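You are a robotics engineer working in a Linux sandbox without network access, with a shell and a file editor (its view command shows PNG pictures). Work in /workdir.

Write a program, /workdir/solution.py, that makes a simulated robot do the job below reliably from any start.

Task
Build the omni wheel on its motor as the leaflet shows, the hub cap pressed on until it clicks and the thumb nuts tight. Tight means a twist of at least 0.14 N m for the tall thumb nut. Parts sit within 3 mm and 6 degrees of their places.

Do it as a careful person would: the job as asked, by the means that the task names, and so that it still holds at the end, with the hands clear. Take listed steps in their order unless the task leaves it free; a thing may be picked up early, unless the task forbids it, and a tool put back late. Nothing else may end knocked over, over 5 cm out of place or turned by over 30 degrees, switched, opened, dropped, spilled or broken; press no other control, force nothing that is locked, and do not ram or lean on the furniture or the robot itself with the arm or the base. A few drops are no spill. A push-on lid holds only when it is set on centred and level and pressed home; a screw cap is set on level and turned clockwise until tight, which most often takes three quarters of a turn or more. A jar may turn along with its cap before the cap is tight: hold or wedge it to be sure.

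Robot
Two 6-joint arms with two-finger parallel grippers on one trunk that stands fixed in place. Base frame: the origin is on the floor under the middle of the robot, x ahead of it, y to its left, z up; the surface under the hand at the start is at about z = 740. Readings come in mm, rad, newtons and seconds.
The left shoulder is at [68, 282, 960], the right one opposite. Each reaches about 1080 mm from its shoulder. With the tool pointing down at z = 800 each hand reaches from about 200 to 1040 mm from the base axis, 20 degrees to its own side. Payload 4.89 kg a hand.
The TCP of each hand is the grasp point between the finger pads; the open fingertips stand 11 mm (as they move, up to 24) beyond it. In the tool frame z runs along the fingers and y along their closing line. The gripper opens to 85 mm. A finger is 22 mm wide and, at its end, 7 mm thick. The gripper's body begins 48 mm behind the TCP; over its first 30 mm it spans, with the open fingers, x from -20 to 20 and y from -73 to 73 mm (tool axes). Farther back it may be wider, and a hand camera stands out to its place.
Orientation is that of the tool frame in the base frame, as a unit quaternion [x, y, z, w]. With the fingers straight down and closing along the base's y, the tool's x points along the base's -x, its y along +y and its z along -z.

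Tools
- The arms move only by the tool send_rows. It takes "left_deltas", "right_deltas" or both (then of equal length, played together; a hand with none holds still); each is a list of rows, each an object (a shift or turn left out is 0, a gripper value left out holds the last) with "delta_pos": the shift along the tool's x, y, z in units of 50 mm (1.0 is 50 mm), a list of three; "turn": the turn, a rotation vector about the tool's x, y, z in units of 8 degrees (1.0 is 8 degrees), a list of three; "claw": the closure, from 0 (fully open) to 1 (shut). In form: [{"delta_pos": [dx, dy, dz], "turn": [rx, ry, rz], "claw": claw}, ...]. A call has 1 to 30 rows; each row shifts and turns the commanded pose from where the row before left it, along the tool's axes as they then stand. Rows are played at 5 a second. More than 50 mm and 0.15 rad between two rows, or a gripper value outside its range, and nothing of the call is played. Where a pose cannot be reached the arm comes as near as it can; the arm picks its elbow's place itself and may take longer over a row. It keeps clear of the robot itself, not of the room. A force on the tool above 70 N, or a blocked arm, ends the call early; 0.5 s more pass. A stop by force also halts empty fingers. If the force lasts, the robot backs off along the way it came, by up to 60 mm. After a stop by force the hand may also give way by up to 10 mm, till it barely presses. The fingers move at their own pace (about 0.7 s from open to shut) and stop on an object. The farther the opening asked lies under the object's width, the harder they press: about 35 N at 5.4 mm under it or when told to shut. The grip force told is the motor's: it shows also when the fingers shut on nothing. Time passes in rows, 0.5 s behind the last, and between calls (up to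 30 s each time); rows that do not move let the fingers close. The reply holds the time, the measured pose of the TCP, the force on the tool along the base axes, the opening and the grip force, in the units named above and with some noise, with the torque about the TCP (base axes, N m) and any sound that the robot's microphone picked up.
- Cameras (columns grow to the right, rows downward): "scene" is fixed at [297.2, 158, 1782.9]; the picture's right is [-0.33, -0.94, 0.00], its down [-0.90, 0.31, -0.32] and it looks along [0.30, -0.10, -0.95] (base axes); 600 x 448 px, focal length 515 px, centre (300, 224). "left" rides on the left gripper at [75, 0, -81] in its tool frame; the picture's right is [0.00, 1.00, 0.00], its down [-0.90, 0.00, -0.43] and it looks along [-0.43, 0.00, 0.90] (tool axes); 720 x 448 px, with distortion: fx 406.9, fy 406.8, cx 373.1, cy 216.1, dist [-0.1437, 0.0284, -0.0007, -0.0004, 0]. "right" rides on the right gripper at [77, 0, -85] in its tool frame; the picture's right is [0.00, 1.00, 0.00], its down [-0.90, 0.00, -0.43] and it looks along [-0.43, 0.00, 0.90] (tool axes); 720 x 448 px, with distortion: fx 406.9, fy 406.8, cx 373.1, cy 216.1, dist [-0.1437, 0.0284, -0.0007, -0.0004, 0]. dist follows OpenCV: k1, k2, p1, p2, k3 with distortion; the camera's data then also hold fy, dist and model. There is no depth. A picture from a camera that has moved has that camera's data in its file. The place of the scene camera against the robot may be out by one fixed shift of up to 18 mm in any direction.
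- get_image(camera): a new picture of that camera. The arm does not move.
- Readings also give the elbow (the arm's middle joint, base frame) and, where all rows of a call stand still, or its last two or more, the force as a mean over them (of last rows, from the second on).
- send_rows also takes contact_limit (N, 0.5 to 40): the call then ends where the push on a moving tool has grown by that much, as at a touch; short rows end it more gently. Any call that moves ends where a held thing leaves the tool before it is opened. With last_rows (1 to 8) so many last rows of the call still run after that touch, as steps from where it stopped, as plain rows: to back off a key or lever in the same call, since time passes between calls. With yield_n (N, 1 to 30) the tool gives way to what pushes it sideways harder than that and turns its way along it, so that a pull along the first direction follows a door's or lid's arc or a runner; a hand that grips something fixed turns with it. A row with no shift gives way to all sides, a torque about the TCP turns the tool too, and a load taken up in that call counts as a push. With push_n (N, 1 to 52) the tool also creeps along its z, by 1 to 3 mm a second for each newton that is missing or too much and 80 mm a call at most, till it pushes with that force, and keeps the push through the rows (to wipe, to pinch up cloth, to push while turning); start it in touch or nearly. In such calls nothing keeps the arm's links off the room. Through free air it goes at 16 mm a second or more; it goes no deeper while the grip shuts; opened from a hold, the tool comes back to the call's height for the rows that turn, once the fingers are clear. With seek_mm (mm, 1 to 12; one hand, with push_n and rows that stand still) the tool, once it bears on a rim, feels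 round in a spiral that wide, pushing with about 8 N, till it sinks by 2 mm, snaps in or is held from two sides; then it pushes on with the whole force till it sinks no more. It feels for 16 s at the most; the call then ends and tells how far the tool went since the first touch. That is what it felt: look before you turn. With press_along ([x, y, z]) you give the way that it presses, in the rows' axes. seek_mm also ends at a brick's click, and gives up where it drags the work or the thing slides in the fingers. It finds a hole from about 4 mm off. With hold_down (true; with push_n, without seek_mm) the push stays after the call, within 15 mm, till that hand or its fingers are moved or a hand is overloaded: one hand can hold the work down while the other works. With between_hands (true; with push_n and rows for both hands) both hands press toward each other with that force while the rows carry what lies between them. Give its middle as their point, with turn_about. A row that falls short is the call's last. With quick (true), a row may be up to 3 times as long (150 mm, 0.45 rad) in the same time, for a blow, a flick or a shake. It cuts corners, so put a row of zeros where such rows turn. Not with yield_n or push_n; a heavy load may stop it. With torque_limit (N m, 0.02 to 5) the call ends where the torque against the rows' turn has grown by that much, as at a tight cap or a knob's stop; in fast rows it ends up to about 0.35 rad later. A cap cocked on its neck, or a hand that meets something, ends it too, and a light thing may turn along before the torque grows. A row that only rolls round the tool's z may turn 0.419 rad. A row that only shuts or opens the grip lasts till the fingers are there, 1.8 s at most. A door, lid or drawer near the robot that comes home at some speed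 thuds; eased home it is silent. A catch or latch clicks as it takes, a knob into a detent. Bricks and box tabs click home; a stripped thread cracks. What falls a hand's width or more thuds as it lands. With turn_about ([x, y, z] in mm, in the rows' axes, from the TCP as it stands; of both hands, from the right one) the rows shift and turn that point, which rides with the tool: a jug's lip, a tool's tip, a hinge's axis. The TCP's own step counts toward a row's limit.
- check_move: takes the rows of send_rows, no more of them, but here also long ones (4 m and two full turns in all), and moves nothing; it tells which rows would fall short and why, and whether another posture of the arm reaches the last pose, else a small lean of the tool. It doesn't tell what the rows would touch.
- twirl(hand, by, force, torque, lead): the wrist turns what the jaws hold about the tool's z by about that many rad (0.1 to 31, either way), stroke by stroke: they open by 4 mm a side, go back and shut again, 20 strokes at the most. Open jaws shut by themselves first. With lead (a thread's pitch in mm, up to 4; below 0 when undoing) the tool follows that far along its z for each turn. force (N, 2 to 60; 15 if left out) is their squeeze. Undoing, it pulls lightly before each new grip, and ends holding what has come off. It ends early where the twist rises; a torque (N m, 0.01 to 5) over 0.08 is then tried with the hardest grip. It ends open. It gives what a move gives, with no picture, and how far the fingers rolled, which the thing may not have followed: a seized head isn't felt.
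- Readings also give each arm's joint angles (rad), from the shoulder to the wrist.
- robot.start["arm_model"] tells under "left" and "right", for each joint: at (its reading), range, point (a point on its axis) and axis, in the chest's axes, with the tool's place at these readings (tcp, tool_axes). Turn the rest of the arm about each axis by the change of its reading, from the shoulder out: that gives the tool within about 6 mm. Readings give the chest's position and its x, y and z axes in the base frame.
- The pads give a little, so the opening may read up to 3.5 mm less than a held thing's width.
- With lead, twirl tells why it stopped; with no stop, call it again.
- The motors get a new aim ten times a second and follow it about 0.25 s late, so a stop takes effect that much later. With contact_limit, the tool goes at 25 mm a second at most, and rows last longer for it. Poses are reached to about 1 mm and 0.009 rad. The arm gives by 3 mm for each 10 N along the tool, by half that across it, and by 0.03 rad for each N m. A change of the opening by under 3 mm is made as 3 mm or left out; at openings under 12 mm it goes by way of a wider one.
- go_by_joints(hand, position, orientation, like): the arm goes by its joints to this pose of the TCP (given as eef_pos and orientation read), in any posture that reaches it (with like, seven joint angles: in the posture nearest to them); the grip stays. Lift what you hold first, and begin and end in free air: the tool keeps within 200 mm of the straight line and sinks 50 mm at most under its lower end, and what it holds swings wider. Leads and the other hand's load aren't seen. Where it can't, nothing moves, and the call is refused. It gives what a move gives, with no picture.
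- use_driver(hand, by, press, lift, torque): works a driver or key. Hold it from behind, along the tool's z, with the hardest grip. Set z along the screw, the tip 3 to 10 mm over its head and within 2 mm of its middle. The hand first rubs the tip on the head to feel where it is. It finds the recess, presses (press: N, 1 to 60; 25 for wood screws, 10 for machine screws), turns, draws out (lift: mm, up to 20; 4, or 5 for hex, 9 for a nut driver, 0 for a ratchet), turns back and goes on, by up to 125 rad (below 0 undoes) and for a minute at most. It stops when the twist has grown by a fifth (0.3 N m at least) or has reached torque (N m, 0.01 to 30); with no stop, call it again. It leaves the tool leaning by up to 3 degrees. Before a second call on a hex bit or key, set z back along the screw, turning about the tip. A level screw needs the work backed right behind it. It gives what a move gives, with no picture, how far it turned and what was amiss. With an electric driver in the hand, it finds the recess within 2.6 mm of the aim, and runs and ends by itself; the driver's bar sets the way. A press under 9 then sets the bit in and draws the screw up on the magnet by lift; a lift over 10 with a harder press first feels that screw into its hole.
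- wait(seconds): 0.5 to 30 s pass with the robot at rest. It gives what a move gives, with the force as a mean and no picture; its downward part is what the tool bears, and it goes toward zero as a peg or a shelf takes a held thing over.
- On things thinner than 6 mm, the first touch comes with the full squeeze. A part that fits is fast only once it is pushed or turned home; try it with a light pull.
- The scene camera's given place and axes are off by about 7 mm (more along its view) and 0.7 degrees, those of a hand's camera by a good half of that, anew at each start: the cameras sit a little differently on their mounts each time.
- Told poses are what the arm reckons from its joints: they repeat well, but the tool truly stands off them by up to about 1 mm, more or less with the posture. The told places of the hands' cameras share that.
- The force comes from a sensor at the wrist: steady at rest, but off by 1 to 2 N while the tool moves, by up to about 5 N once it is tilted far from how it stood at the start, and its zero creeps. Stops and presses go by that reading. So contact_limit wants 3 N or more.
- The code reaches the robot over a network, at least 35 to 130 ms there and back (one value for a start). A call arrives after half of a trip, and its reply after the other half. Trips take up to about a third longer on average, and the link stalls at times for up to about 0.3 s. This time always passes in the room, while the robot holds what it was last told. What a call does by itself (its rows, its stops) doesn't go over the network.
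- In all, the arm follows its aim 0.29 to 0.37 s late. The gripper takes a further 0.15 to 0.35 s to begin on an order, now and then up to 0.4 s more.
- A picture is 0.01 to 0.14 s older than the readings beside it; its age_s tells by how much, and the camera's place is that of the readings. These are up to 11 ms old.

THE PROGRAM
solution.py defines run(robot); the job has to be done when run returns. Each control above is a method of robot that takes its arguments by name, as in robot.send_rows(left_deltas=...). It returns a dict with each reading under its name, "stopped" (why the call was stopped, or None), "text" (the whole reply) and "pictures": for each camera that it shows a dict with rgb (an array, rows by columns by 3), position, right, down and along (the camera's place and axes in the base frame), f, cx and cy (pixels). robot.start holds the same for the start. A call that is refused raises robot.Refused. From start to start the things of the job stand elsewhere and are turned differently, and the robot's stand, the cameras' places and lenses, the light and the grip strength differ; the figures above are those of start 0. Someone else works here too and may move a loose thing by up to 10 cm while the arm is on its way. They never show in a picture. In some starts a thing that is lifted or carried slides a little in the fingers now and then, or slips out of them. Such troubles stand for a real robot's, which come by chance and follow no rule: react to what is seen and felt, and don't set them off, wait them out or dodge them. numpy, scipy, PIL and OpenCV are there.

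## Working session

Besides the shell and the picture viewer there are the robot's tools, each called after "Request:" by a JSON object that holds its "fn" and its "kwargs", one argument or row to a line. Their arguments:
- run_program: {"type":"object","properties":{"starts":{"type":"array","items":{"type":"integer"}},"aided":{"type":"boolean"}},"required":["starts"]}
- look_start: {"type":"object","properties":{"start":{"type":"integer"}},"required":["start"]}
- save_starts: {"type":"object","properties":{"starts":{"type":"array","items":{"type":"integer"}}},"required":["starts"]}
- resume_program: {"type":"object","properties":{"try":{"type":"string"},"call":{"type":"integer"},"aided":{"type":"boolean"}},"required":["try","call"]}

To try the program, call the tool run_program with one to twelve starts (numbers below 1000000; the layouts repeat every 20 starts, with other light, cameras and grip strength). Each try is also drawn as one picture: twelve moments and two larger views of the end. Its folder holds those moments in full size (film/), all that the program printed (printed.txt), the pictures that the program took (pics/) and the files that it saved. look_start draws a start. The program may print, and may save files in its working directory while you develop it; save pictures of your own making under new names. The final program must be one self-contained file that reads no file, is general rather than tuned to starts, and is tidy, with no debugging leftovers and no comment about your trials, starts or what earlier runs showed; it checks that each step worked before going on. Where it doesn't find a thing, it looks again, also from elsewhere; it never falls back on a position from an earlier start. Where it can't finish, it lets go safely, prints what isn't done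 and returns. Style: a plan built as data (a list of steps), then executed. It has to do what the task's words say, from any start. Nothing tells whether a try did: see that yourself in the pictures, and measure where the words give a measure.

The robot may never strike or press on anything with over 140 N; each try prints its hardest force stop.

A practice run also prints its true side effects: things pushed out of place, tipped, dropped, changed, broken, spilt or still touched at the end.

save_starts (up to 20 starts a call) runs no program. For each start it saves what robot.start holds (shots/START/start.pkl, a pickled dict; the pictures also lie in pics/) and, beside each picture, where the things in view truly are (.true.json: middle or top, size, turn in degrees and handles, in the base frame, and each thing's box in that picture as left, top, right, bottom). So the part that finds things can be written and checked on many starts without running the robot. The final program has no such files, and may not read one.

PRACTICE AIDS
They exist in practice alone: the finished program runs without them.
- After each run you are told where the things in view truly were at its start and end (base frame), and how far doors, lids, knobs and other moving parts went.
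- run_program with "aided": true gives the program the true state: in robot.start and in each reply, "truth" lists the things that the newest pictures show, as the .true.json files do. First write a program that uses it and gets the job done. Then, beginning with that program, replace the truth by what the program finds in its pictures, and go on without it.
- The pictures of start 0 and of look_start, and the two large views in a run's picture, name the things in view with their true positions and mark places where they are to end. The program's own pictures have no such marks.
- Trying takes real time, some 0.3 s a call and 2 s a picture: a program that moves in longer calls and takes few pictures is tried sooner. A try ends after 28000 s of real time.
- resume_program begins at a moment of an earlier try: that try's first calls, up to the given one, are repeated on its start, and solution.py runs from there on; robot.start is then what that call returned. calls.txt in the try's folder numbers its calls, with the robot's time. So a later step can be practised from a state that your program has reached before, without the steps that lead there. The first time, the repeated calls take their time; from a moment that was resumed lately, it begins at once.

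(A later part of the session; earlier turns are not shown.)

Request:
{"fn": "run_program", "kwargs": {
  "starts": [80,82,84,85,89,90,93,97],
  "aided": true
}}

```text
start 80: the program ran to its end; ended at 1458 s after 681 calls; force stops 0; side effects: none; picture: runs/019_start80/film.png
truly, at the start (base frame, mm): wheel disc middle [720.0, 260.0, 753.0], turned -74.0 degrees; wheel disc middle [771.0, 60.0, 758.0], turned -170.0 degrees; wheel disc middle [793.0, -162.0, 750.0], turned 180.0 degrees; wheel roller middle [420.0, 277.0, 758.0], turned 124.0 degrees; wheel roller middle [452.0, 229.0, 758.0], turned 124.0 degrees; wheel roller middle [484.0, 182.0, 758.0], turned 124.0 degrees; wheel roller middle [490.0, 324.0, 758.0], turned 124.0 degrees; wheel roller middle [522.0, 277.0, 758.0], turned 124.0 degrees; wheel roller middle [554.0, 229.0, 758.0], turned 124.0 degrees; wheel roller middle [566.0, -119.0, 758.0], turned 87.0 degrees; wheel roller middle [564.0, -176.0, 758.0], turned 87.0 degrees; wheel roller middle [561.0, -233.0, 758.0], turned 87.0 degrees; wheel roller middle [650.0, -122.0, 758.0], turned 87.0 degrees; wheel roller middle [647.0, -179.0, 758.0], turned 87.0 degrees; wheel roller middle [645.0, -236.0, 758.0], turned 87.0 degrees; hub cap middle [776.0, -325.0, 747.0], turned 1.0 degrees
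truly, at the end (base frame, mm): wheel disc middle [605.0, 40.0, 799.0], turned -90.0 degrees; wheel disc middle [605.0, 40.0, 821.0], turned 150.0 degrees; wheel disc middle [657.0, -41.0, 810.0], turned -177.0 degrees; wheel roller middle [574.0, -14.0, 827.0], turned -120.0 degrees; wheel roller middle [574.0, 94.0, 827.0], turned 120.0 degrees; wheel roller middle [637.0, 93.0, 827.0], turned -120.0 degrees; wheel roller middle [544.0, 41.0, 827.0], turned 180.0 degrees; wheel roller middle [635.0, -14.0, 827.0], turned -61.0 degrees; wheel roller middle [605.0, 102.0, 800.0], turned 91.0 degrees; wheel roller middle [551.0, 71.0, 800.0], turned 150.0 degrees; wheel roller middle [485.0, -161.0, 753.0], turned 156.0 degrees; wheel roller middle [552.0, 9.0, 800.0], turned 30.0 degrees; wheel roller middle [667.0, 39.0, 827.0], turned 180.0 degrees; hub cap middle [776.0, -325.0, 747.0], turned 1.0 degrees; tall thumb nut middle [842.0, -300.0, 750.0], turned -18.0 degrees; tall thumb nut middle [422.0, -114.0, 750.0], turned -101.0 degrees
lay the green disc: the green disc slipped
lay lower roller 1: the roller slipped
lay lower roller 1: the fingers did not get hold of the roller
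lay lower roller 1: the left arm fell short
lay lower roller 1: the right arm fell short
[c104 p22 t240] GAVE UP lay lower roller 1
lay lower roller 2: the right arm fell short
lay lower roller 2: the roller slipped
lay lower roller 3: the roller slipped
lay lower roller 4: the roller slipped
lay lower roller 5: the roller slipped
lay the white disc: the white disc slipped
lay upper roller 1: the roller slipped
lay upper roller 2: the roller slipped
lay upper roller 6: the roller slipped
lay the blue disc: the blue disc slipped
lay the blue disc: no blue disc to be had
lay the blue disc: no blue disc to be had
lay the blue disc: no blue disc to be had
[c680 p143 t1453] GAVE UP lay the blue disc
real time 1961 cpu 146

start 82: the program ran to its end; ended at 1361 s after 670 calls; force stops 0; side effects: none; picture: runs/019_start82/film.png
truly, at the start (base frame, mm): wheel disc middle [716.0, 354.0, 753.0], turned -61.0 degrees; wheel disc middle [739.0, 70.0, 758.0], turned -85.0 degrees; wheel disc middle [732.0, -129.0, 750.0], turned -87.0 degrees; wheel roller middle [495.0, 356.0, 758.0], turned 55.0 degrees; wheel roller middle [462.0, 309.0, 758.0], turned 55.0 degrees; wheel roller middle [429.0, 263.0, 758.0], turned 55.0 degrees; wheel roller middle [564.0, 307.0, 758.0], turned 55.0 degrees; wheel roller middle [531.0, 261.0, 758.0], turned 55.0 degrees; wheel roller middle [498.0, 214.0, 758.0], turned 55.0 degrees; wheel roller middle [512.0, -68.0, 758.0], turned 93.0 degrees; wheel roller middle [515.0, -125.0, 758.0], turned 93.0 degrees; wheel roller middle [519.0, -182.0, 758.0], turned 93.0 degrees; wheel roller middle [596.0, -64.0, 758.0], turned 93.0 degrees; wheel roller middle [599.0, -120.0, 758.0], turned 93.0 degrees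; wheel roller middle [602.0, -177.0, 758.0], turned 93.0 degrees; hub cap middle [760.0, -303.0, 747.0], turned 75.0 degrees
truly, at the end (base frame, mm): wheel disc middle [555.0, 89.0, 799.0], turned -91.0 degrees; wheel disc middle [555.0, 89.0, 821.0], turned -91.0 degrees; wheel disc middle [555.0, 89.0, 841.0], turned -91.0 degrees; wheel roller middle [523.0, 36.0, 827.0], turned 59.0 degrees; wheel roller middle [493.0, 90.0, 827.0], turned -1.0 degrees; wheel roller middle [525.0, 144.0, 827.0], turned -61.0 degrees; wheel roller middle [584.0, 35.0, 827.0], turned 119.0 degrees; wheel roller middle [586.0, 142.0, 827.0], turned 59.0 degrees; wheel roller middle [501.0, 59.0, 800.0], turned 28.0 degrees; wheel roller middle [616.0, 88.0, 827.0], turned -1.0 degrees; wheel roller middle [501.0, 121.0, 800.0], turned -31.0 degrees; hub cap middle [555.0, 89.0, 860.0], turned -22.0 degrees; tall thumb nut middle [537.0, 59.0, 865.0], turned 147.0 degrees; tall thumb nut middle [538.0, 120.0, 865.0], turned -56.0 degrees; tall thumb nut middle [590.0, 89.0, 865.0], turned 42.0 degrees; encoder box middle [440.0, -630.0, 755.0], turned -96.0 degrees
lay the green disc: the green disc slipped
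lay lower roller 1: the roller slipped
lay lower roller 1: something is in the way of the roller
lay the white disc: the white disc slipped
lay upper roller 1: the roller slipped
lay upper roller 4: the roller slipped
lay upper roller 5: the roller slipped
lay the blue disc: the blue disc slipped
set the hub cap on: the fingers did not get hold of the hub cap
set the hub cap on: the hub cap slipped
set thumb nut 1 on: the thumb nut slipped
empty the hands: the thumb nut slipped
set thumb nut 2 on: the thumb nut slipped
set thumb nut 3 on: the thumb nut slipped
empty the hands: the thumb nut slipped
[c670 p116 t1361] ALL DONE
real time 2002 cpu 121

start 84: the program ran to its end; ended at 580 s after 257 calls; force stops 0; side effects: none; picture: runs/019_start84/film.png
truly, at the start (base frame, mm): wheel disc middle [772.0, 294.0, 753.0], turned -94.0 degrees; wheel disc middle [882.0, 15.0, 758.0], turned -94.0 degrees; wheel disc middle [845.0, -218.0, 750.0], turned -96.0 degrees; wheel roller middle [563.0, 314.0, 758.0], turned 63.0 degrees; wheel roller middle [537.0, 264.0, 758.0], turned 63.0 degrees; wheel roller middle [511.0, 213.0, 758.0], turned 63.0 degrees; wheel roller middle [638.0, 275.0, 758.0], turned 63.0 degrees; wheel roller middle [611.0, 225.0, 758.0], turned 63.0 degrees; wheel roller middle [585.0, 174.0, 758.0], turned 63.0 degrees; wheel roller middle [621.0, -73.0, 758.0], turned 73.0 degrees; wheel roller middle [604.0, -127.0, 758.0], turned 73.0 degrees; wheel roller middle [588.0, -182.0, 758.0], turned 73.0 degrees; wheel roller middle [701.0, -97.0, 758.0], turned 73.0 degrees; wheel roller middle [685.0, -152.0, 758.0], turned 73.0 degrees; wheel roller middle [668.0, -206.0, 758.0], turned 73.0 degrees; hub cap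 middle [475.0, -133.0, 747.0], turned 119.0 degrees
truly, at the end (base frame, mm): wheel disc middle [705.0, 40.0, 799.0], turned -90.0 degrees; wheel disc middle [882.0, 15.0, 758.0], turned -94.0 degrees; wheel disc middle [845.0, -218.0, 750.0], turned -96.0 degrees; wheel roller middle [563.0, 314.0, 758.0], turned 63.0 degrees; wheel roller middle [537.0, 264.0, 758.0], turned 63.0 degrees; wheel roller middle [511.0, 213.0, 758.0], turned 63.0 degrees; wheel roller middle [638.0, 275.0, 758.0], turned 63.0 degrees; wheel roller middle [611.0, 225.0, 758.0], turned 63.0 degrees; wheel roller middle [585.0, 174.0, 758.0], turned 63.0 degrees; wheel roller middle [621.0, -73.0, 758.0], turned 73.0 degrees; wheel roller middle [604.0, -127.0, 758.0], turned 73.0 degrees; wheel roller middle [588.0, -182.0, 758.0], turned 73.0 degrees; wheel roller middle [701.0, -97.0, 758.0], turned 73.0 degrees; wheel roller middle [685.0, -152.0, 758.0], turned 73.0 degrees; wheel roller middle [668.0, -206.0, 758.0], turned 73.0 degrees; hub cap middle [475.0, -133.0, 747.0], turned 119.0 degrees
lay the green disc: the green disc slipped
lay the green disc: no green disc to be had
lay the green disc: no green disc to be had
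lay the green disc: no green disc to be had
[c256 p124 t575] GAVE UP lay the green disc
real time 725 cpu 84

start 85: the program ran to its end; ended at 1747 s after 860 calls; force stops 0; side effects: none; picture: runs/019_start85/film.png
truly, at the start (base frame, mm): wheel disc middle [788.0, 260.0, 753.0], turned -87.0 degrees; wheel disc middle [781.0, 35.0, 758.0], turned -99.0 degrees; wheel disc middle [779.0, -146.0, 750.0], turned -90.0 degrees; wheel roller middle [480.0, 299.0, 758.0], turned 120.0 degrees; wheel roller middle [509.0, 250.0, 758.0], turned 120.0 degrees; wheel roller middle [537.0, 200.0, 758.0], turned 120.0 degrees; wheel roller middle [553.0, 341.0, 758.0], turned 120.0 degrees; wheel roller middle [581.0, 291.0, 758.0], turned 120.0 degrees; wheel roller middle [610.0, 242.0, 758.0], turned 120.0 degrees; wheel roller middle [561.0, -118.0, 758.0], turned 89.0 degrees; wheel roller middle [560.0, -175.0, 758.0], turned 89.0 degrees; wheel roller middle [559.0, -232.0, 758.0], turned 89.0 degrees; wheel roller middle [645.0, -120.0, 758.0], turned 89.0 degrees; wheel roller middle [644.0, -177.0, 758.0], turned 89.0 degrees; wheel roller middle [643.0, -234.0, 758.0], turned 89.0 degrees; hub cap middle [454.0, -224.0, 747.0], turned -96.0 degrees
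truly, at the end (base frame, mm): wheel disc middle [605.0, 40.0, 799.0], turned -91.0 degrees; wheel disc middle [605.0, 40.0, 821.0], turned -91.0 degrees; wheel disc middle [604.0, 41.0, 858.0], turned -90.0 degrees; wheel roller middle [634.0, -18.0, 832.0], turned -83.0 degrees; wheel roller middle [667.0, 39.0, 827.0], turned 179.0 degrees; wheel roller middle [574.0, 93.0, 827.0], turned 119.0 degrees; wheel roller middle [573.0, -14.0, 827.0], turned -121.0 degrees; wheel roller middle [543.0, 41.0, 827.0], turned -1.0 degrees; wheel roller middle [637.0, 92.0, 827.0], turned -121.0 degrees; wheel roller middle [605.0, 102.0, 800.0], turned 89.0 degrees; wheel roller middle [551.0, 71.0, 800.0], turned -31.0 degrees; hub cap middle [454.0, -224.0, 747.0], turned -96.0 degrees; tall thumb nut middle [785.0, -264.0, 750.0], turned -34.0 degrees; tall thumb nut middle [384.0, -141.0, 750.0], turned 167.0 degrees; tall thumb nut middle [808.0, -320.0, 750.0], turned -66.0 degrees; encoder box middle [490.0, -680.0, 755.0], turned -96.0 degrees
lay the green disc: the green disc slipped
lay lower roller 4: the roller slipped
lay lower roller 5: the roller slipped
lay lower roller 6: the roller slipped
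lay the white disc: the white disc slipped
lay the white disc: the white disc slipped
lay upper roller 2: the roller slipped
lay upper roller 4: the roller slipped
lay upper roller 5: the roller slipped
lay upper roller 6: the roller slipped
lay upper roller 6: the roller does not go in
lay upper roller 6: the roller slipped
lay upper roller 6: no roller to be had
[c694 p152 t1453] GAVE UP lay upper roller 6
lay the blue disc: the blue disc slipped
lay the blue disc: the blue disc slipped
lay the blue disc: the right arm fell short
lay the blue disc: the blue disc does not go in
[c859 p180 t1743] GAVE UP lay the blue disc
real time 2699 cpu 178

start 89: the program ran to its end; ended at 2011 s after 983 calls; force stops 0; side effects: none; picture: runs/019_start89/film.png
truly, at the start (base frame, mm): wheel disc middle [745.0, 302.0, 753.0], turned -83.0 degrees; wheel disc middle [768.0, 38.0, 758.0], turned -96.0 degrees; wheel disc middle [761.0, -136.0, 750.0], turned -88.0 degrees; wheel roller middle [491.0, 303.0, 758.0], turned 99.0 degrees; wheel roller middle [500.0, 246.0, 758.0], turned 99.0 degrees; wheel roller middle [509.0, 190.0, 758.0], turned 99.0 degrees; wheel roller middle [574.0, 316.0, 758.0], turned 99.0 degrees; wheel roller middle [583.0, 260.0, 758.0], turned 99.0 degrees; wheel roller middle [592.0, 203.0, 758.0], turned 99.0 degrees; wheel roller middle [557.0, -76.0, 758.0], turned 86.0 degrees; wheel roller middle [553.0, -133.0, 758.0], turned 86.0 degrees; wheel roller middle [548.0, -190.0, 758.0], turned 86.0 degrees; wheel roller middle [640.0, -82.0, 758.0], turned 86.0 degrees; wheel roller middle [636.0, -139.0, 758.0], turned 86.0 degrees; wheel roller middle [632.0, -196.0, 758.0], turned 86.0 degrees; hub cap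 middle [705.0, -244.0, 747.0], turned -129.0 degrees
truly, at the end (base frame, mm): wheel disc middle [606.0, 40.0, 799.0], turned -89.0 degrees; wheel disc middle [606.0, 40.0, 821.0], turned -89.0 degrees; wheel disc middle [606.0, 40.0, 841.0], turned -89.0 degrees; wheel roller middle [575.0, 94.0, 827.0], turned 121.0 degrees; wheel roller middle [637.0, -13.0, 827.0], turned -59.0 degrees; wheel roller middle [573.0, -21.0, 826.0], turned -170.0 degrees; wheel roller middle [636.0, 94.0, 827.0], turned 61.0 degrees; wheel roller middle [667.0, 41.0, 827.0], turned -179.0 degrees; wheel roller middle [544.0, 39.0, 827.0], turned -179.0 degrees; wheel roller middle [553.0, 9.0, 800.0], turned 31.0 degrees; wheel roller middle [607.0, -21.0, 800.0], turned -89.0 degrees; wheel roller middle [605.0, 103.0, 800.0], turned 91.0 degrees; hub cap middle [606.0, 41.0, 860.0], turned -142.0 degrees; tall thumb nut middle [589.0, 10.0, 865.0], turned 95.0 degrees; tall thumb nut middle [588.0, 71.0, 865.0], turned -29.0 degrees; tall thumb nut middle [810.0, -266.0, 750.0], turned -83.0 degrees
lay the green disc: the green disc slipped
lay lower roller 1: the roller slipped
lay lower roller 2: the roller slipped
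lay lower roller 3: the roller slipped
lay lower roller 3: the fingers did not get hold of the roller
lay lower roller 5: the roller slipped
lay lower roller 5: the fingers did not get hold of the roller
lay the white disc: the white disc slipped
lay upper roller 2: the roller slipped
lay upper roller 2: the fingers did not get hold of the roller
lay upper roller 3: the roller slipped
lay upper roller 5: the roller slipped
lay upper roller 5: the left arm fell short
empty the hands: the left arm fell short
lay upper roller 5: the left arm fell short
empty the hands: the left arm fell short
lay upper roller 5: the left arm fell short
empty the hands: the left arm fell short
[c549 p97 t1130] GAVE UP lay upper roller 5
lay upper roller 6: the roller slipped
lay the blue disc: the blue disc slipped
set the hub cap on: the hub cap slipped
set thumb nut 1 on: the thumb nut slipped
set thumb nut 1 on: the thumb nut does not sit right
set thumb nut 1 on: the thumb nut does not sit right
set thumb nut 1 on: the thumb nut does not sit right
[c821 p146 t1646] GAVE UP set thumb nut 1 on
set thumb nut 2 on: the thumb nut slipped
set thumb nut 3 on: the thumb nut slipped
set thumb nut 3 on: the thumb nut does not sit right
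set thumb nut 3 on: the thumb nut does not sit right
[c983 p180 t2011] ALL DONE
real time 3181 cpu 238

start 90: the program ran to its end; ended at 1223 s after 581 calls; force stops 0; side effects: none; picture: runs/019_start90/film.png
truly, at the start (base frame, mm): wheel disc middle [810.0, 487.0, 753.0], turned 96.0 degrees; wheel disc middle [832.0, 234.0, 758.0], turned -82.0 degrees; wheel disc middle [820.0, -36.0, 750.0], turned 173.0 degrees; wheel roller middle [571.0, 470.0, 758.0], turned 80.0 degrees; wheel roller middle [560.0, 414.0, 758.0], turned 80.0 degrees; wheel roller middle [550.0, 358.0, 758.0], turned 80.0 degrees; wheel roller middle [653.0, 455.0, 758.0], turned 80.0 degrees; wheel roller middle [643.0, 399.0, 758.0], turned 80.0 degrees; wheel roller middle [633.0, 343.0, 758.0], turned 80.0 degrees; wheel roller middle [505.0, 8.0, 758.0], turned 123.0 degrees; wheel roller middle [536.0, -40.0, 758.0], turned 123.0 degrees; wheel roller middle [566.0, -88.0, 758.0], turned 123.0 degrees; wheel roller middle [576.0, 53.0, 758.0], turned 123.0 degrees; wheel roller middle [607.0, 5.0, 758.0], turned 123.0 degrees; wheel roller middle [637.0, -43.0, 758.0], turned 123.0 degrees; hub cap middle [827.0, -208.0, 747.0], turned 139.0 degrees
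truly, at the end (base frame, mm): wheel disc middle [655.0, 190.0, 799.0], turned 30.0 degrees; wheel disc middle [655.0, 190.0, 821.0], turned -90.0 degrees; wheel disc middle [709.0, 114.0, 810.0], turned 180.0 degrees; wheel roller middle [624.0, 136.0, 827.0], turned 61.0 degrees; wheel roller middle [624.0, 243.0, 827.0], turned -60.0 degrees; wheel roller middle [716.0, 191.0, 827.0], turned 0.0 degrees; wheel roller middle [592.0, 190.0, 827.0], turned 0.0 degrees; wheel roller middle [685.0, 244.0, 827.0], turned 60.0 degrees; wheel roller middle [686.0, 137.0, 827.0], turned -60.0 degrees; wheel roller middle [601.0, 220.0, 800.0], turned 150.0 degrees; wheel roller middle [655.0, 128.0, 800.0], turned 91.0 degrees; wheel roller middle [602.0, 158.0, 800.0], turned -149.0 degrees; hub cap middle [827.0, -208.0, 747.0], turned 139.0 degrees; tall thumb nut middle [647.0, -165.0, 750.0], turned 161.0 degrees; tall thumb nut middle [731.0, -225.0, 750.0], turned -155.0 degrees; tall thumb nut middle [543.0, -226.0, 750.0], turned 37.0 degrees
lay the green disc: the green disc slipped
lay lower roller 5: the roller slipped
lay lower roller 6: the roller slipped
lay lower roller 6: something is in the way of the roller
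lay the white disc: the white disc slipped
lay upper roller 3: the roller slipped
lay upper roller 4: the roller slipped
lay upper roller 6: the roller slipped
lay the blue disc: the blue disc slipped
lay the blue disc: no blue disc to be had
lay the blue disc: no blue disc to be had
lay the blue disc: no blue disc to be had
[c580 p145 t1219] GAVE UP lay the blue disc
real time 1701 cpu 124

start 93: the program ran to its end; ended at 1678 s after 732 calls; force stops 0; side effects: none; picture: runs/019_start93/film.png
truly, at the start (base frame, mm): wheel disc middle [733.0, 239.0, 753.0], turned -95.0 degrees; wheel disc middle [768.0, 41.0, 758.0], turned -96.0 degrees; wheel disc middle [782.0, -143.0, 750.0], turned 5.0 degrees; wheel roller middle [501.0, 292.0, 758.0], turned 78.0 degrees; wheel roller middle [489.0, 236.0, 758.0], turned 78.0 degrees; wheel roller middle [477.0, 180.0, 758.0], turned 78.0 degrees; wheel roller middle [583.0, 274.0, 758.0], turned 78.0 degrees; wheel roller middle [571.0, 218.0, 758.0], turned 78.0 degrees; wheel roller middle [559.0, 163.0, 758.0], turned 78.0 degrees; wheel roller middle [572.0, -93.0, 758.0], turned 87.0 degrees; wheel roller middle [569.0, -150.0, 758.0], turned 87.0 degrees; wheel roller middle [566.0, -207.0, 758.0], turned 87.0 degrees; wheel roller middle [656.0, -97.0, 758.0], turned 87.0 degrees; wheel roller middle [653.0, -154.0, 758.0], turned 87.0 degrees; wheel roller middle [650.0, -211.0, 758.0], turned 87.0 degrees; hub cap middle [702.0, -346.0, 747.0], turned 74.0 degrees
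truly, at the end (base frame, mm): wheel disc middle [604.0, 40.0, 799.0], turned -89.0 degrees; wheel disc middle [605.0, 40.0, 821.0], turned -89.0 degrees; wheel disc middle [604.0, 40.0, 841.0], turned 31.0 degrees; wheel roller middle [636.0, -13.0, 827.0], turned -59.0 degrees; wheel roller middle [542.0, 39.0, 827.0], turned 1.0 degrees; wheel roller middle [635.0, 95.0, 827.0], turned -119.0 degrees; wheel roller middle [575.0, -14.0, 827.0], turned 61.0 degrees; wheel roller middle [573.0, 94.0, 827.0], turned -59.0 degrees; wheel roller middle [550.0, 9.0, 800.0], turned 31.0 degrees; wheel roller middle [666.0, 41.0, 827.0], turned 1.0 degrees; wheel roller middle [550.0, 71.0, 800.0], turned -29.0 degrees; hub cap middle [605.0, 40.0, 860.0], turned 109.0 degrees; tall thumb nut middle [587.0, 70.0, 865.0], turned 79.0 degrees; tall thumb nut middle [639.0, 41.0, 865.0], turned -99.0 degrees; tall thumb nut middle [587.0, 10.0, 865.0], turned -13.0 degrees; encoder box middle [490.0, -680.0, 755.0], turned -96.0 degrees
lay the green disc: the green disc slipped
lay lower roller 1: the roller slipped
lay lower roller 2: the roller slipped
lay lower roller 3: the roller slipped
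lay lower roller 5: the roller slipped
lay lower roller 6: the roller slipped
lay the white disc: the white disc slipped
lay upper roller 2: the roller slipped
lay upper roller 3: the roller slipped
lay the blue disc: the blue disc slipped
set the hub cap on: the hub cap slipped
set thumb nut 1 on: the thumb nut slipped
set thumb nut 1 on: the fingers did not get hold of the thumb nut
set thumb nut 2 on: the thumb nut slipped
set thumb nut 3 on: the thumb nut slipped
[c732 p127 t1678] ALL DONE
real time 2456 cpu 244

start 97: the program ran to its end; ended at 1498 s after 699 calls; force stops 0; side effects: none; picture: runs/019_start97/film.png
truly, at the start (base frame, mm): wheel disc middle [737.0, 366.0, 753.0], turned -90.0 degrees; wheel disc middle [834.0, 148.0, 758.0], turned -88.0 degrees; wheel disc middle [823.0, -109.0, 750.0], turned -96.0 degrees; wheel roller middle [493.0, 309.0, 758.0], turned 91.0 degrees; wheel roller middle [494.0, 252.0, 758.0], turned 91.0 degrees; wheel roller middle [496.0, 195.0, 758.0], turned 91.0 degrees; wheel roller middle [577.0, 311.0, 758.0], turned 91.0 degrees; wheel roller middle [578.0, 254.0, 758.0], turned 91.0 degrees; wheel roller middle [580.0, 197.0, 758.0], turned 91.0 degrees; wheel roller middle [571.0, -78.0, 758.0], turned 83.0 degrees; wheel roller middle [565.0, -135.0, 758.0], turned 83.0 degrees; wheel roller middle [558.0, -191.0, 758.0], turned 83.0 degrees; wheel roller middle [655.0, -88.0, 758.0], turned 83.0 degrees; wheel roller middle [648.0, -145.0, 758.0], turned 83.0 degrees; wheel roller middle [641.0, -201.0, 758.0], turned 83.0 degrees; hub cap middle [817.0, -304.0, 747.0], turned 52.0 degrees
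truly, at the end (base frame, mm): wheel disc middle [654.0, 90.0, 799.0], turned -90.0 degrees; wheel disc middle [655.0, 90.0, 821.0], turned -90.0 degrees; wheel disc middle [655.0, 90.0, 841.0], turned -90.0 degrees; wheel roller middle [687.0, 36.0, 827.0], turned -60.0 degrees; wheel roller middle [624.0, 143.0, 827.0], turned -59.0 degrees; wheel roller middle [686.0, 143.0, 827.0], turned -120.0 degrees; wheel roller middle [625.0, 36.0, 827.0], turned 60.0 degrees; wheel roller middle [593.0, 90.0, 827.0], turned -180.0 degrees; wheel roller middle [717.0, 90.0, 827.0], turned 1.0 degrees; wheel roller middle [600.0, 121.0, 800.0], turned -30.0 degrees; wheel roller middle [601.0, 58.0, 800.0], turned 30.0 degrees; hub cap middle [655.0, 90.0, 860.0], turned 72.0 degrees; tall thumb nut middle [690.0, 90.0, 865.0], turned 78.0 degrees; tall thumb nut middle [637.0, 120.0, 865.0], turned 90.0 degrees; tall thumb nut middle [637.0, 60.0, 865.0], turned -94.0 degrees; encoder box middle [540.0, -630.0, 755.0], turned -96.0 degrees
lay the green disc: the green disc slipped
lay lower roller 2: the roller slipped
lay lower roller 4: the roller slipped
lay lower roller 4: something is in the way of the roller
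lay lower roller 5: the roller slipped
lay the white disc: the white disc slipped
lay upper roller 3: the roller slipped
lay upper roller 5: the roller slipped
lay the blue disc: the blue disc slipped
set the hub cap on: the hub cap slipped
set thumb nut 1 on: the thumb nut slipped
set thumb nut 2 on: the thumb nut slipped
set thumb nut 3 on: the thumb nut slipped
[c699 p135 t1498] ALL DONE
real time 2197 cpu 182
```

```bash
cd /workdir && ls && wc -l src/*.py && cat mk.sh final.sh && ls runs | tail -20
```

```text
base.py
bundle.py
debug.py
dev.py
ed.py
ex1.py
ex2.py
ex3.py
ex4.py
final.sh
lib.py
main_d.py
main_drop.py
main_r1.py
main_s.py
main_t.py
main_x.py
mk.sh
mkres.py
offl.py
pics
runs
seatset.py
shots
solution.py
src
src_old1
src_old2
src_old3
src_old4
start0
t1.py
t2.py
t3.py
t4.py
t5.py
t6.py
t7.py
tmp
  108 src/10_geometry.py
  102 src/20_shapes.py
   47 src/25_parts.py
  197 src/30_vision.py
  118 src/40_finders.py
  127 src/45_kinds.py
  189 src/50_arm.py
  153 src/60_cell.py
   89 src/65_calibrate.py
  268 src/70_fetch.py
  214 src/80_steps.py
   66 src/90_plan.py
 1678 total
cd /workdir; cat src/*.py debug.py ${1:-main_t.py} > solution.py; python3 -c "import ast;ast.parse(open('solution.py').read())"; date
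cd /workdir; cat src/*.py | grep -v '^ *note(' > solution.py; python3 -c "import ast;ast.parse(open('solution.py').read())"; wc -l solution.py; date
016_start47
016_start48
016_start52
017_start61
017_start63
017_start66
017_start67
017_start68
017_start71
017_start72
017_start76
018_start72
019_start80
019_start82
019_start84
019_start85
019_start89
019_start90
019_start93
019_start97
```

```bash
cd /workdir && cat src/10_geometry.py src/20_shapes.py src/25_parts.py src/30_vision.py
```

```text
"""Builds the omni wheel on its motor.

Parts are found by fitting their known edges to the pictures of the hands' cameras. Each is carried
low to its seat, looked at in the fingers, lowered by touch and looked at again. PLAN, at the end,
lists the steps. Lengths are in mm and angles in degrees; a frame is a 4 x 4 matrix.
"""

import collections
import contextlib
import copy
import functools
import itertools
import re

import cv2
import numpy as np
from scipy import ndimage, optimize
from scipy.spatial.transform import Rotation

# ---------------------------------------------------------------- frames

X, Y, Z = np.eye(3)


def shift(x=0.0, y=0.0, z=0.0):
    frame = np.eye(4)
    frame[:3, 3] = x, y, z
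    return frame


def turn(axis, degrees):
    frame = np.eye(4)
    frame[:3, :3] = Rotation.from_rotvec(np.radians(degrees) * axis).as_matrix()
    return frame


def inverse(frame):
    return np.linalg.inv(frame)


def carry(frame, points):
    return np.asarray(points, float) @ frame[:3, :3].T + frame[:3, 3]


def nudge(frame, step):
    """The frame moved by step[:3] and turned about its own origin by step[3:], in base axes."""
    moved = frame.copy()
    moved[:3, :3] = Rotation.from_rotvec(step[3:]).as_matrix() @ frame[:3, :3]
    moved[:3, 3] += step[:3]
    return moved


def gap(frame, goal):
    """The step that nudges the frame onto the goal."""
    spin = Rotation.from_matrix(goal[:3, :3] @ frame[:3, :3].T).as_rotvec()
    return np.r_[goal[:3, 3] - frame[:3, 3], spin]


def heading(vector):
    return np.degrees(np.arctan2(vector[1], vector[0]))


def wrap(degrees, period=360.0):
    return (degrees + period / 2) % period - period / 2


def lean(frame):
    """Degrees between the frame's z and straight up."""
    return angle_between(frame[:3, 2], Z)


def standing(frame):
    """Whether the frame's z is more upright, or upside down, than level."""
    return abs(frame[2, 2]) > 0.7


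def raised(frame, rise):
    return shift(z=rise) @ frame


def upright(x, y, z, yaw=0.0):
    return shift(x, y, z) @ turn(Z, yaw)


def lying(x, y, z, yaw):
    """A frame whose z is level and points along yaw, and whose x points down."""
    return upright(x, y, z, yaw) @ turn(Y, 90)


def polar(radius, degrees, z=0.0):
    angle = np.radians(degrees)
    return np.stack(np.broadcast_arrays(radius * np.cos(angle), radius * np.sin(angle), z), -1)


def unit(vectors):
    return vectors / np.maximum(np.linalg.norm(vectors, axis=-1, keepdims=True), 1e-9)


def angle_between(a, b):
    return np.degrees(np.arccos(np.clip(unit(a) @ unit(b), -1, 1)))


def apart(a, b):
    """Level distance between two frames or points."""
    a, b = (np.asarray(v)[:2, 3] if np.ndim(v) == 2 else np.asarray(v)[:2] for v in (a, b))
    return float(np.hypot(*(a - b)))


# ---------------------------------------------------------------- shapes of the parts (mm)

class Lathe:
    """A body of revolution about z: a profile of (z, radius), with visible rims at some corners."""

    def __init__(self, profile, rims, at=(0, 0, 0), sides=True, spacing=2.0):
        self.z, self.r = np.array(profile, float).T
        self.rims, self.at, self.sides, self.spacing = rims, np.array(at, float), sides, spacing

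    def edges(self, eye):
        found = [ring(self.r[i], self.at + self.z[i] * Z, self.spacing) for i in self.rims]
        eye = eye - self.at
        for z0, z1, r0, r1 in zip(self.z, self.z[1:], self.r, self.r[1:]):
            if not self.sides or z1 - z0 < 1.5 * self.spacing:
                continue
            slope = (r1 - r0) / (z1 - z0)
            z = np.arange(z0 + self.spacing / 2, z1 - self.spacing / 4, self.spacing)
            cosine = (r0 + slope * (eye[2] - z0)) / max(np.hypot(*eye[:2]), 1e-6)
            if abs(cosine) < 0.98:
                for side in (-1, 1):
                    angle = heading(eye) + side * np.degrees(np.arccos(cosine))
                    points = self.at + polar(r0 + slope * (z - z0), angle, z)
                    found.append((points, np.tile(unit(polar(slope, angle, 1.0)), (len(z), 1))))
        return found

    def holds(self, points):
        x, y, z = np.moveaxis(points - self.at, -1, 0)
        within = (z > self.z[0] + 0.1) & (z < self.z[-1] - 0.1)
        return within & (np.hypot(x, y) < np.interp(z, self.z, self.r) - 0.2)


class Lines:
    """Edges that are the same from everywhere and hide nothing."""

    def __init__(self, *pieces):
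        self.pieces = list(pieces)

    def edges(self, eye):
        return self.pieces

    def holds(self, points):
        return np.zeros(points.shape[:-1], bool)


class Slab:
    """The body of a disc between its six pockets; it only hides things."""

    def __init__(self, face, first_pocket):
        self.face, self.first_pocket = face, first_pocket

    def edges(self, eye):
        return []

    def holds(self, points):
        x, y, z = np.moveaxis(points, -1, 0)
        radius, angle = np.hypot(x, y), np.radians(wrap(heading((x, y)) - self.first_pocket, 60))
        in_pocket = (radius * np.cos(angle) > POCKET_FLOOR) & (radius * np.abs(np.sin(angle)) < POCKET_HALF)
        return (z > 0.1) & (z < self.face - 0.1) & (radius < RIM) & ~in_pocket


class Screen:
    """Another part, at its frame, that only hides things."""

    def __init__(self, shape, frame):
        self.members, self.back = shape.members, inverse(frame)

    def holds(self, points):
        points = carry(self.back, points)
        return np.any([member.holds(points) for member in self.members], axis=0)


class Shape:
    def __init__(self, *members, screens=()):
        self.members, self.screens = members, tuple(screens)

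    def behind(self, screens):
        return Shape(*self.members, screens=self.screens + tuple(screens))

    def edges(self, eye):
        """Points and directions of the edges that can be seen from the eye, in the shape's frame."""
        pieces = [piece for member in self.members for piece in member.edges(eye)]
        points, tangents = (np.concatenate(column) for column in zip(*pieces))
        sight = points[:, None] + unit(eye - points)[:, None] * np.arange(0.7, 90, 1.5)[:, None]
        hidden = np.zeros(len(points), bool)
        for body in self.members + self.screens:
            hidden |= body.holds(sight).any(axis=1)
        return points[~hidden], tangents[~hidden]


def ring(radius, centre, spacing=2.0, start=0.0, end=360.0):
    count = max(3, int(np.radians(end - start) * radius / spacing))
    angles = start + (np.arange(count) + 0.5) * (end - start) / count
    return np.asarray(centre, float) + polar(radius, angles), polar(1.0, angles + 90)


def line(a, b, frame=np.eye(4), spacing=2.0):
    a, b = carry(frame, [a, b])
    count = max(1, int(np.linalg.norm(b - a) / spacing) - 1)
    share = (np.arange(count) + 1.0) / (count + 1)
    return a + share[:, None] * (b - a), np.tile(unit(b - a), (count, 1))


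TABLE = 740.0
PLATE_TOP, FLANGE_TOP, STUD_TOP, SHAFT_TOP = 9.0, 45.5, 109.8, 119.8
STUD_RING, STUD_ANGLES = 35.0, (0, 120, 240)
RIM, POCKET_FLOOR, POCKET_HALF = 73.4, 47.55, 19.95
ROLLER_RING, NOTCH_HALF, NOTCH_END, NOTCH_SINK = 62.0, 3.3, 26.6, 3.5
HOLE_RADIUS, BORE_RADIUS, BOSS_RADIUS, BOSS_HEIGHT = 3.28, 6.23, 18.0, 9.05
ROLLER_RADIUS, ROLLER_HALF, AXLE_RADIUS, RACK_HEIGHT = 12.95, 18.8, 2.7, 17.8
CAP_RADIUS, CAP_HALF, CAP_DEPTH = 11.9, 6.6, 7.5
NUT_HALF, HEAD_RADIUS, HEAD_HALF, FOOT_RADIUS, NUT_LEAD_IN = 16.1, 10.5, 5.6, 9.55, 2.3


def disc_shape(face, first_pocket, notched):
    """A disc's top outline, holes and boss; its x axis points at a stud hole."""
    pieces = [ring(HOLE_RADIUS, polar(STUD_RING, angle, face), 1.0) for angle in STUD_ANGLES]
    pieces.append(ring(BORE_RADIUS, (face + BOSS_HEIGHT) * Z, 1.2))
    mouth = np.degrees(np.arcsin(POCKET_HALF / RIM))
    wall = [(POCKET_FLOOR, POCKET_HALF), (np.sqrt(RIM ** 2 - POCKET_HALF ** 2), POCKET_HALF)]
    if notched:
        near, far = ROLLER_RING - NOTCH_HALF, ROLLER_RING + NOTCH_HALF
        wall[1:1] = [(near, POCKET_HALF), (near, NOTCH_END), (far, NOTCH_END), (far, POCKET_HALF)]
    for angle in first_pocket + 60 * np.arange(6):
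        pocket = upright(0, 0, face, angle)
        pieces.append(ring(RIM, face * Z, 2.5, angle + mouth + 1, angle + 59 - mouth))
        pieces.append(line((POCKET_FLOOR, -POCKET_HALF, 0), (POCKET_FLOOR, POCKET_HALF, 0), pocket, 2.5))
        pieces += [line((a[0], side * a[1], 0), (b[0], side * b[1], 0), pocket)
                   for a, b in zip(wall, wall[1:]) for side in (-1, 1)]
    boss = Lathe([(face, BOSS_RADIUS), (face + BOSS_HEIGHT, BOSS_RADIUS)], [], sides=False)
    return Shape(Slab(face, first_pocket), boss, Lines(*pieces))


SHAFT = Lathe([(FLANGE_TOP, 5.95), (SHAFT_TOP - 1.5, 5.95), (SHAFT_TOP, 5.0)], [2])
STUDS = Shape(*[Lathe([(FLANGE_TOP, 2.85), (STUD_TOP, 2.85)], [1], polar(STUD_RING, angle))
                for angle in STUD_ANGLES], screens=[SHAFT])
MOTOR = Shape(Lines(*[line((62, -58, PLATE_TOP), (62, 58, PLATE_TOP), turn(Z, 90 * side), 3) for side in range(4)]),
              Lines(*[ring(3.8, polar(50 * np.sqrt(2), 45 + 90 * side, 15.5), 1.2) for side in range(4)]),
              Lathe([(10, 44), (38, 44), (38.01, 41.7), (FLANGE_TOP, 41.7)], [3], sides=False), SHAFT)

ROLLER_SHAPE = Shape(Lathe([(ROLLER_HALF * t, ROLLER_RADIUS - 2.5 * t * t) for t in np.linspace(-1, 1, 9)],
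                           [0, 8], spacing=1.2))
CAP_SHAPE = Shape(Lathe([(-CAP_HALF, CAP_RADIUS), (CAP_HALF - 2, CAP_RADIUS), (CAP_HALF, 10.0)], [0, 2], spacing=1.2),
                  Lines(ring(6.1, -CAP_HALF * Z, 0.8)))
NUT_SHAPE = Shape(Lathe([(-NUT_HALF, FOOT_RADIUS), (2.6 - NUT_HALF, FOOT_RADIUS), (2.61 - NUT_HALF, 6.35),
                         (NUT_HALF - 2 * HEAD_HALF - 0.01, 6.35), (NUT_HALF - 2 * HEAD_HALF, HEAD_RADIUS),
                         (NUT_HALF - 0.85, HEAD_RADIUS), (NUT_HALF, 9.9)], [0, 1, 4, 5, 6], spacing=1.2),
                  Lines(ring(3.05, NUT_HALF * Z, 1.2), ring(3.05, -NUT_HALF * Z, 1.2)))


# ---------------------------------------------------------------- pictures and fitting

WIDE = (12, 10, 8, 6, 4, 3, 2, 2, 2)
LEVEL, FREE = (3, 3, 0.1, 0.3, 0.3, 8), (9, 9, 9, 12, 12, 12)


class Picture:
    """A picture with its camera's frame; a hand's picture also knows where its fingers are."""

    def __init__(self, data, tool=None, width=None, mount=np.eye(4)):
        self.rgb = np.asarray(data["rgb"], np.float32)
        self.soft = cv2.GaussianBlur(self.rgb, (0, 0), 0.7)
        self.focal = np.array([data["f"], data.get("fy", data["f"])], float)
        self.centre = np.array([data["cx"], data["cy"]], float)
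        self.dist = np.array(data.get("dist", np.zeros(5)), float)
        self.told = camera_frame(data)
        self.frame = self.told @ mount
        self.tool, self.width = tool, width

    @property
    def eye(self):
        return self.frame[:3, 3]

    def grain(self):
        """The doubled direction of each sharp edge, as a complex number of size one at the most."""
        across, down = (cv2.Sobel(self.soft, cv2.CV_32F, *order, scale=1 / 8) for order in ((1, 0), (0, 1)))
        doubled = ((across + 1j * down) ** 2).mean(-1)
        size = np.sqrt(np.abs(doubled)) + 1e-3
        sharp = np.maximum(size - 0.8 * cv2.GaussianBlur(size, (0, 0), 2.0), 0)
        return ndimage.gaussian_filter(doubled / size ** 2 * sharp / (sharp + 1.0), 0.6)

    def tinted(self, tint):
        """The picture with nothing left but one colour, which tint gives as weights of red, green and blue."""
        if tint is None:
            return self
        picture, table = copy.copy(self), self.table_colour()
        picture.soft = np.maximum(self.soft @ np.float32(tint * table.mean() / table), 0)[..., None].repeat(3, -1)
        return picture

    def project(self, points):
        local = (np.asarray(points, float) - self.eye) @ self.frame[:3, :3]
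        depth = np.maximum(local[..., 2], 1.0)
        x, y = (np.clip(local[..., i] / depth, -1.6, 1.6) for i in (0, 1))
        k1, k2, p1, p2, k3 = self.dist
        r2 = x * x + y * y
        scale = 1 + r2 * (k1 + r2 * (k2 + r2 * k3))
        u = x * scale + 2 * p1 * x * y + p2 * (r2 + 2 * x * x)
        v = y * scale + 2 * p2 * x * y + p1 * (r2 + 2 * y * y)
        return np.stack([u, v], -1) * self.focal + self.centre

    def sample(self, pixels, image=None):
        pixels = np.asarray(pixels, np.float32)
        image = self.soft if image is None else image
        return cv2.remap(image, pixels[..., 0], pixels[..., 1], cv2.INTER_CUBIC,
                         borderMode=cv2.BORDER_REPLICATE)

    def table_colour(self):
        """The middling colour of the picture's light, nearly grey parts."""
        pixels = self.soft[::6, ::6].reshape(-1, 3)
        pixels = pixels[np.ptp(pixels, axis=1) <= 0.25 * pixels.max(axis=1)]
        if len(pixels) < 100:
            return np.full(3, 150.0)
        brightness = pixels.mean(axis=1)
        return np.median(pixels[brightness > 0.6 * np.percentile(brightness, 85)], axis=0)

    def shows(self, points, margin=4):
        """Which points lie in the picture and are not behind a finger."""
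        pixels = self.project(points)
        inside = ((pixels > margin) & (pixels < np.array(self.rgb.shape[1::-1]) - 1 - margin)).all(-1)
        if self.tool is None:
            return inside
        into_tool = inverse(self.tool)
        eye = carry(into_tool, self.eye)
        way = carry(into_tool, points) - eye
        way = np.where(np.abs(way) < 1e-6, 1e-6, way)
        for low, high in finger_boxes(self.width):
            a, b = (low - eye) / way, (high - eye) / way
            enter, leave = np.minimum(a, b).max(-1), np.maximum(a, b).min(-1)
            inside &= ~((enter < leave) & (enter < 1) & (leave > 0))
        return inside


def camera_frame(data):
    frame = np.eye(4)
    axes = np.array([data["right"], data["down"], data["along"]], float).T
    frame[:3, :3] = Rotation.from_matrix(axes).as_matrix()
    frame[:3, 3] = data["position"]
    return frame


def fingertip(width):
    """How far the fingertips stand beyond the TCP at this opening."""
    return np.sqrt(57.5 ** 2 - (width / 2 - 5.5) ** 2) - 33.0


def finger_boxes(width):
    tip, half = fingertip(width), width / 2
    boxes = [((-12.5, half - 1.2, tip - 40), (12.5, half + 9, tip + 1.2)),
             ((-15.0, half + 5, tip - 45), (15.0, half + 22, tip - 10)),
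             ((-21.0, min(half, 12), -90), (21.0, 76, tip - 40))]
    mirrored = [((a[0], -b[1], a[2]), (b[0], -a[1], b[2])) for a, b in boxes]
    return [(np.array(a), np.array(b)) for a, b in boxes + mirrored]


def seen_edges(picture, shape, frame):
    """The shape's edge points in view, their pixels, the pixels' change per mm, and the edges' directions."""
    points, tangents = shape.edges(carry(inverse(frame), picture.eye))
    points, tangents = carry(frame, points), tangents @ frame[:3, :3].T
    seen = picture.shows(points)
    points, tangents = points[seen], tangents[seen]
    pixels = picture.project(points)
    slopes = np.stack([picture.project(points + 0.1 * axis) - pixels for axis in (X, Y, Z)], -1) / 0.1
    return points, pixels, slopes, unit(np.einsum("nij,nj->ni", slopes, tangents))


def slide(picture, shape, frame, reach, axes=(X, Y)):
    """Slides the shape by up to reach mm along two axes to where its edges match best; gives the merit too."""
    _, pixels, slopes, along = seen_edges(picture, shape, frame)
    if len(pixels) < 30:
        return 0.0, frame
    plane = np.transpose(axes)
    scale = slopes.mean(0) @ plane
    span = int(min(reach * np.abs(scale).max(), 60)) + 1
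    grain = np.pad(picture.grain, span)
    wanted = -(along[:, 0] - 1j * along[:, 1]) ** 2
    merit = sum((grain[v:v + 2 * span + 1, u:u + 2 * span + 1] * way).real
                for (u, v), way in zip(np.round(pixels).astype(int), wanted)) / len(pixels)
    down, across = np.unravel_index(merit.argmax(), merit.shape)
    step = np.linalg.lstsq(scale, [across - span, down - span], rcond=0.1)[0]
    return merit.max(), shift(*plane @ step) @ frame


def measure_edges(picture, shape, frame, reach):
    """Looks across each visible edge of the shape for the nearest strong step in the picture.

    Gives the edge points, the change of their offset per mm of shift, the offsets of the steps
    (pixels) and the strength of each step.
    """
    points, pixels, slopes, along = seen_edges(picture, shape, frame)
    if not len(points):
        return points, points, np.zeros(0), np.zeros(0)
    across = along[:, ::-1] * [-1, 1]
    offsets = np.arange(-reach - 1, reach + 1.01, 0.5)
    track = pixels[:, None] + offsets[:, None] * across[:, None]
    profile = sum(picture.sample(track + side * along[:, None]) for side in (-1.2, 0, 1.2)) / 3
    step = np.linalg.norm(profile[:, 2:] - profile[:, :-2], axis=-1) / np.sqrt(3)
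    offsets = offsets[1:-1]
    peak = (step[:, 1:-1] >= step[:, :-2]) & (step[:, 1:-1] > step[:, 2:])
    merit = np.sqrt(step[:, 1:-1]) * peak * np.exp(-0.5 * (offsets[1:-1] / reach) ** 2)
    best, rows = merit.argmax(axis=1) + 1, np.arange(len(points))
    before, top, after = (step[rows, best + i] for i in (-1, 0, 1))
    fine = 0.25 * (after - before) / np.maximum(2 * top - before - after, 1e-6)
    strength = np.where(peak.any(axis=1), top, 0.0)
    return points, np.einsum("ni,nij->nj", across, slopes), offsets[best] + np.clip(fine, -0.5, 0.5), strength


def edge_weights(offset, strength, reach):
    return np.clip((strength - 1.5) / 5, 0, 1) / (1 + (offset / max(0.45, reach / 4)) ** 2) ** 2


def agreement(pictures, shape, frame, near=1.0):
    """The share of the shape's visible edges that the pictures bear out to within near pixels."""
    marks = [measure_edges(picture, shape, frame, 1.5 + near)[2:] for picture in pictures]
    offset, strength = (np.concatenate(column) for column in zip(*marks))
    return np.sum((np.abs(offset) < near) & (strength > 2.5)) / max(len(offset), 40)


def fit(pictures, shape, frame, slack, reaches=(8, 6, 4, 3, 2, 2, 2), axes=np.eye(3)):
    """The shape's frame that best explains the pictures' edges.

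    slack tells how far it may stray from the given frame: along the axes and then about them.
    """
    start = frame
    springs = np.kron(np.eye(2), axes) / (np.asarray(slack, float) * np.repeat([1, np.radians(1)], 3))
    stiffness = springs @ springs.T
    for reach in reaches:
        rows, offsets, strengths = [], [], []
        for picture in pictures:
            points, slope, offset, strength = measure_edges(picture, shape, frame, reach)
            rows.append(np.c_[slope, np.cross(points - frame[:3, 3], slope)])
            offsets.append(offset)
            strengths.append(strength)
        rows, offset, strength = (np.concatenate(column) for column in (rows, offsets, strengths))
        step = np.zeros(6)
        for loose in (2, 1, 1):
            weighted = rows.T * edge_weights(offset - rows @ step, strength, reach * loose)
            step = np.linalg.solve(weighted @ rows + stiffness, weighted @ offset + stiffness @ gap(frame, start))
        frame = nudge(frame, step)
    return frame


def off_sight(picture, frame, other):
    """How far one frame lies beside the line of sight to the other."""
    return np.linalg.norm(np.cross(frame[:3, 3] - other[:3, 3], unit(other[:3, 3] - picture.eye)))
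```

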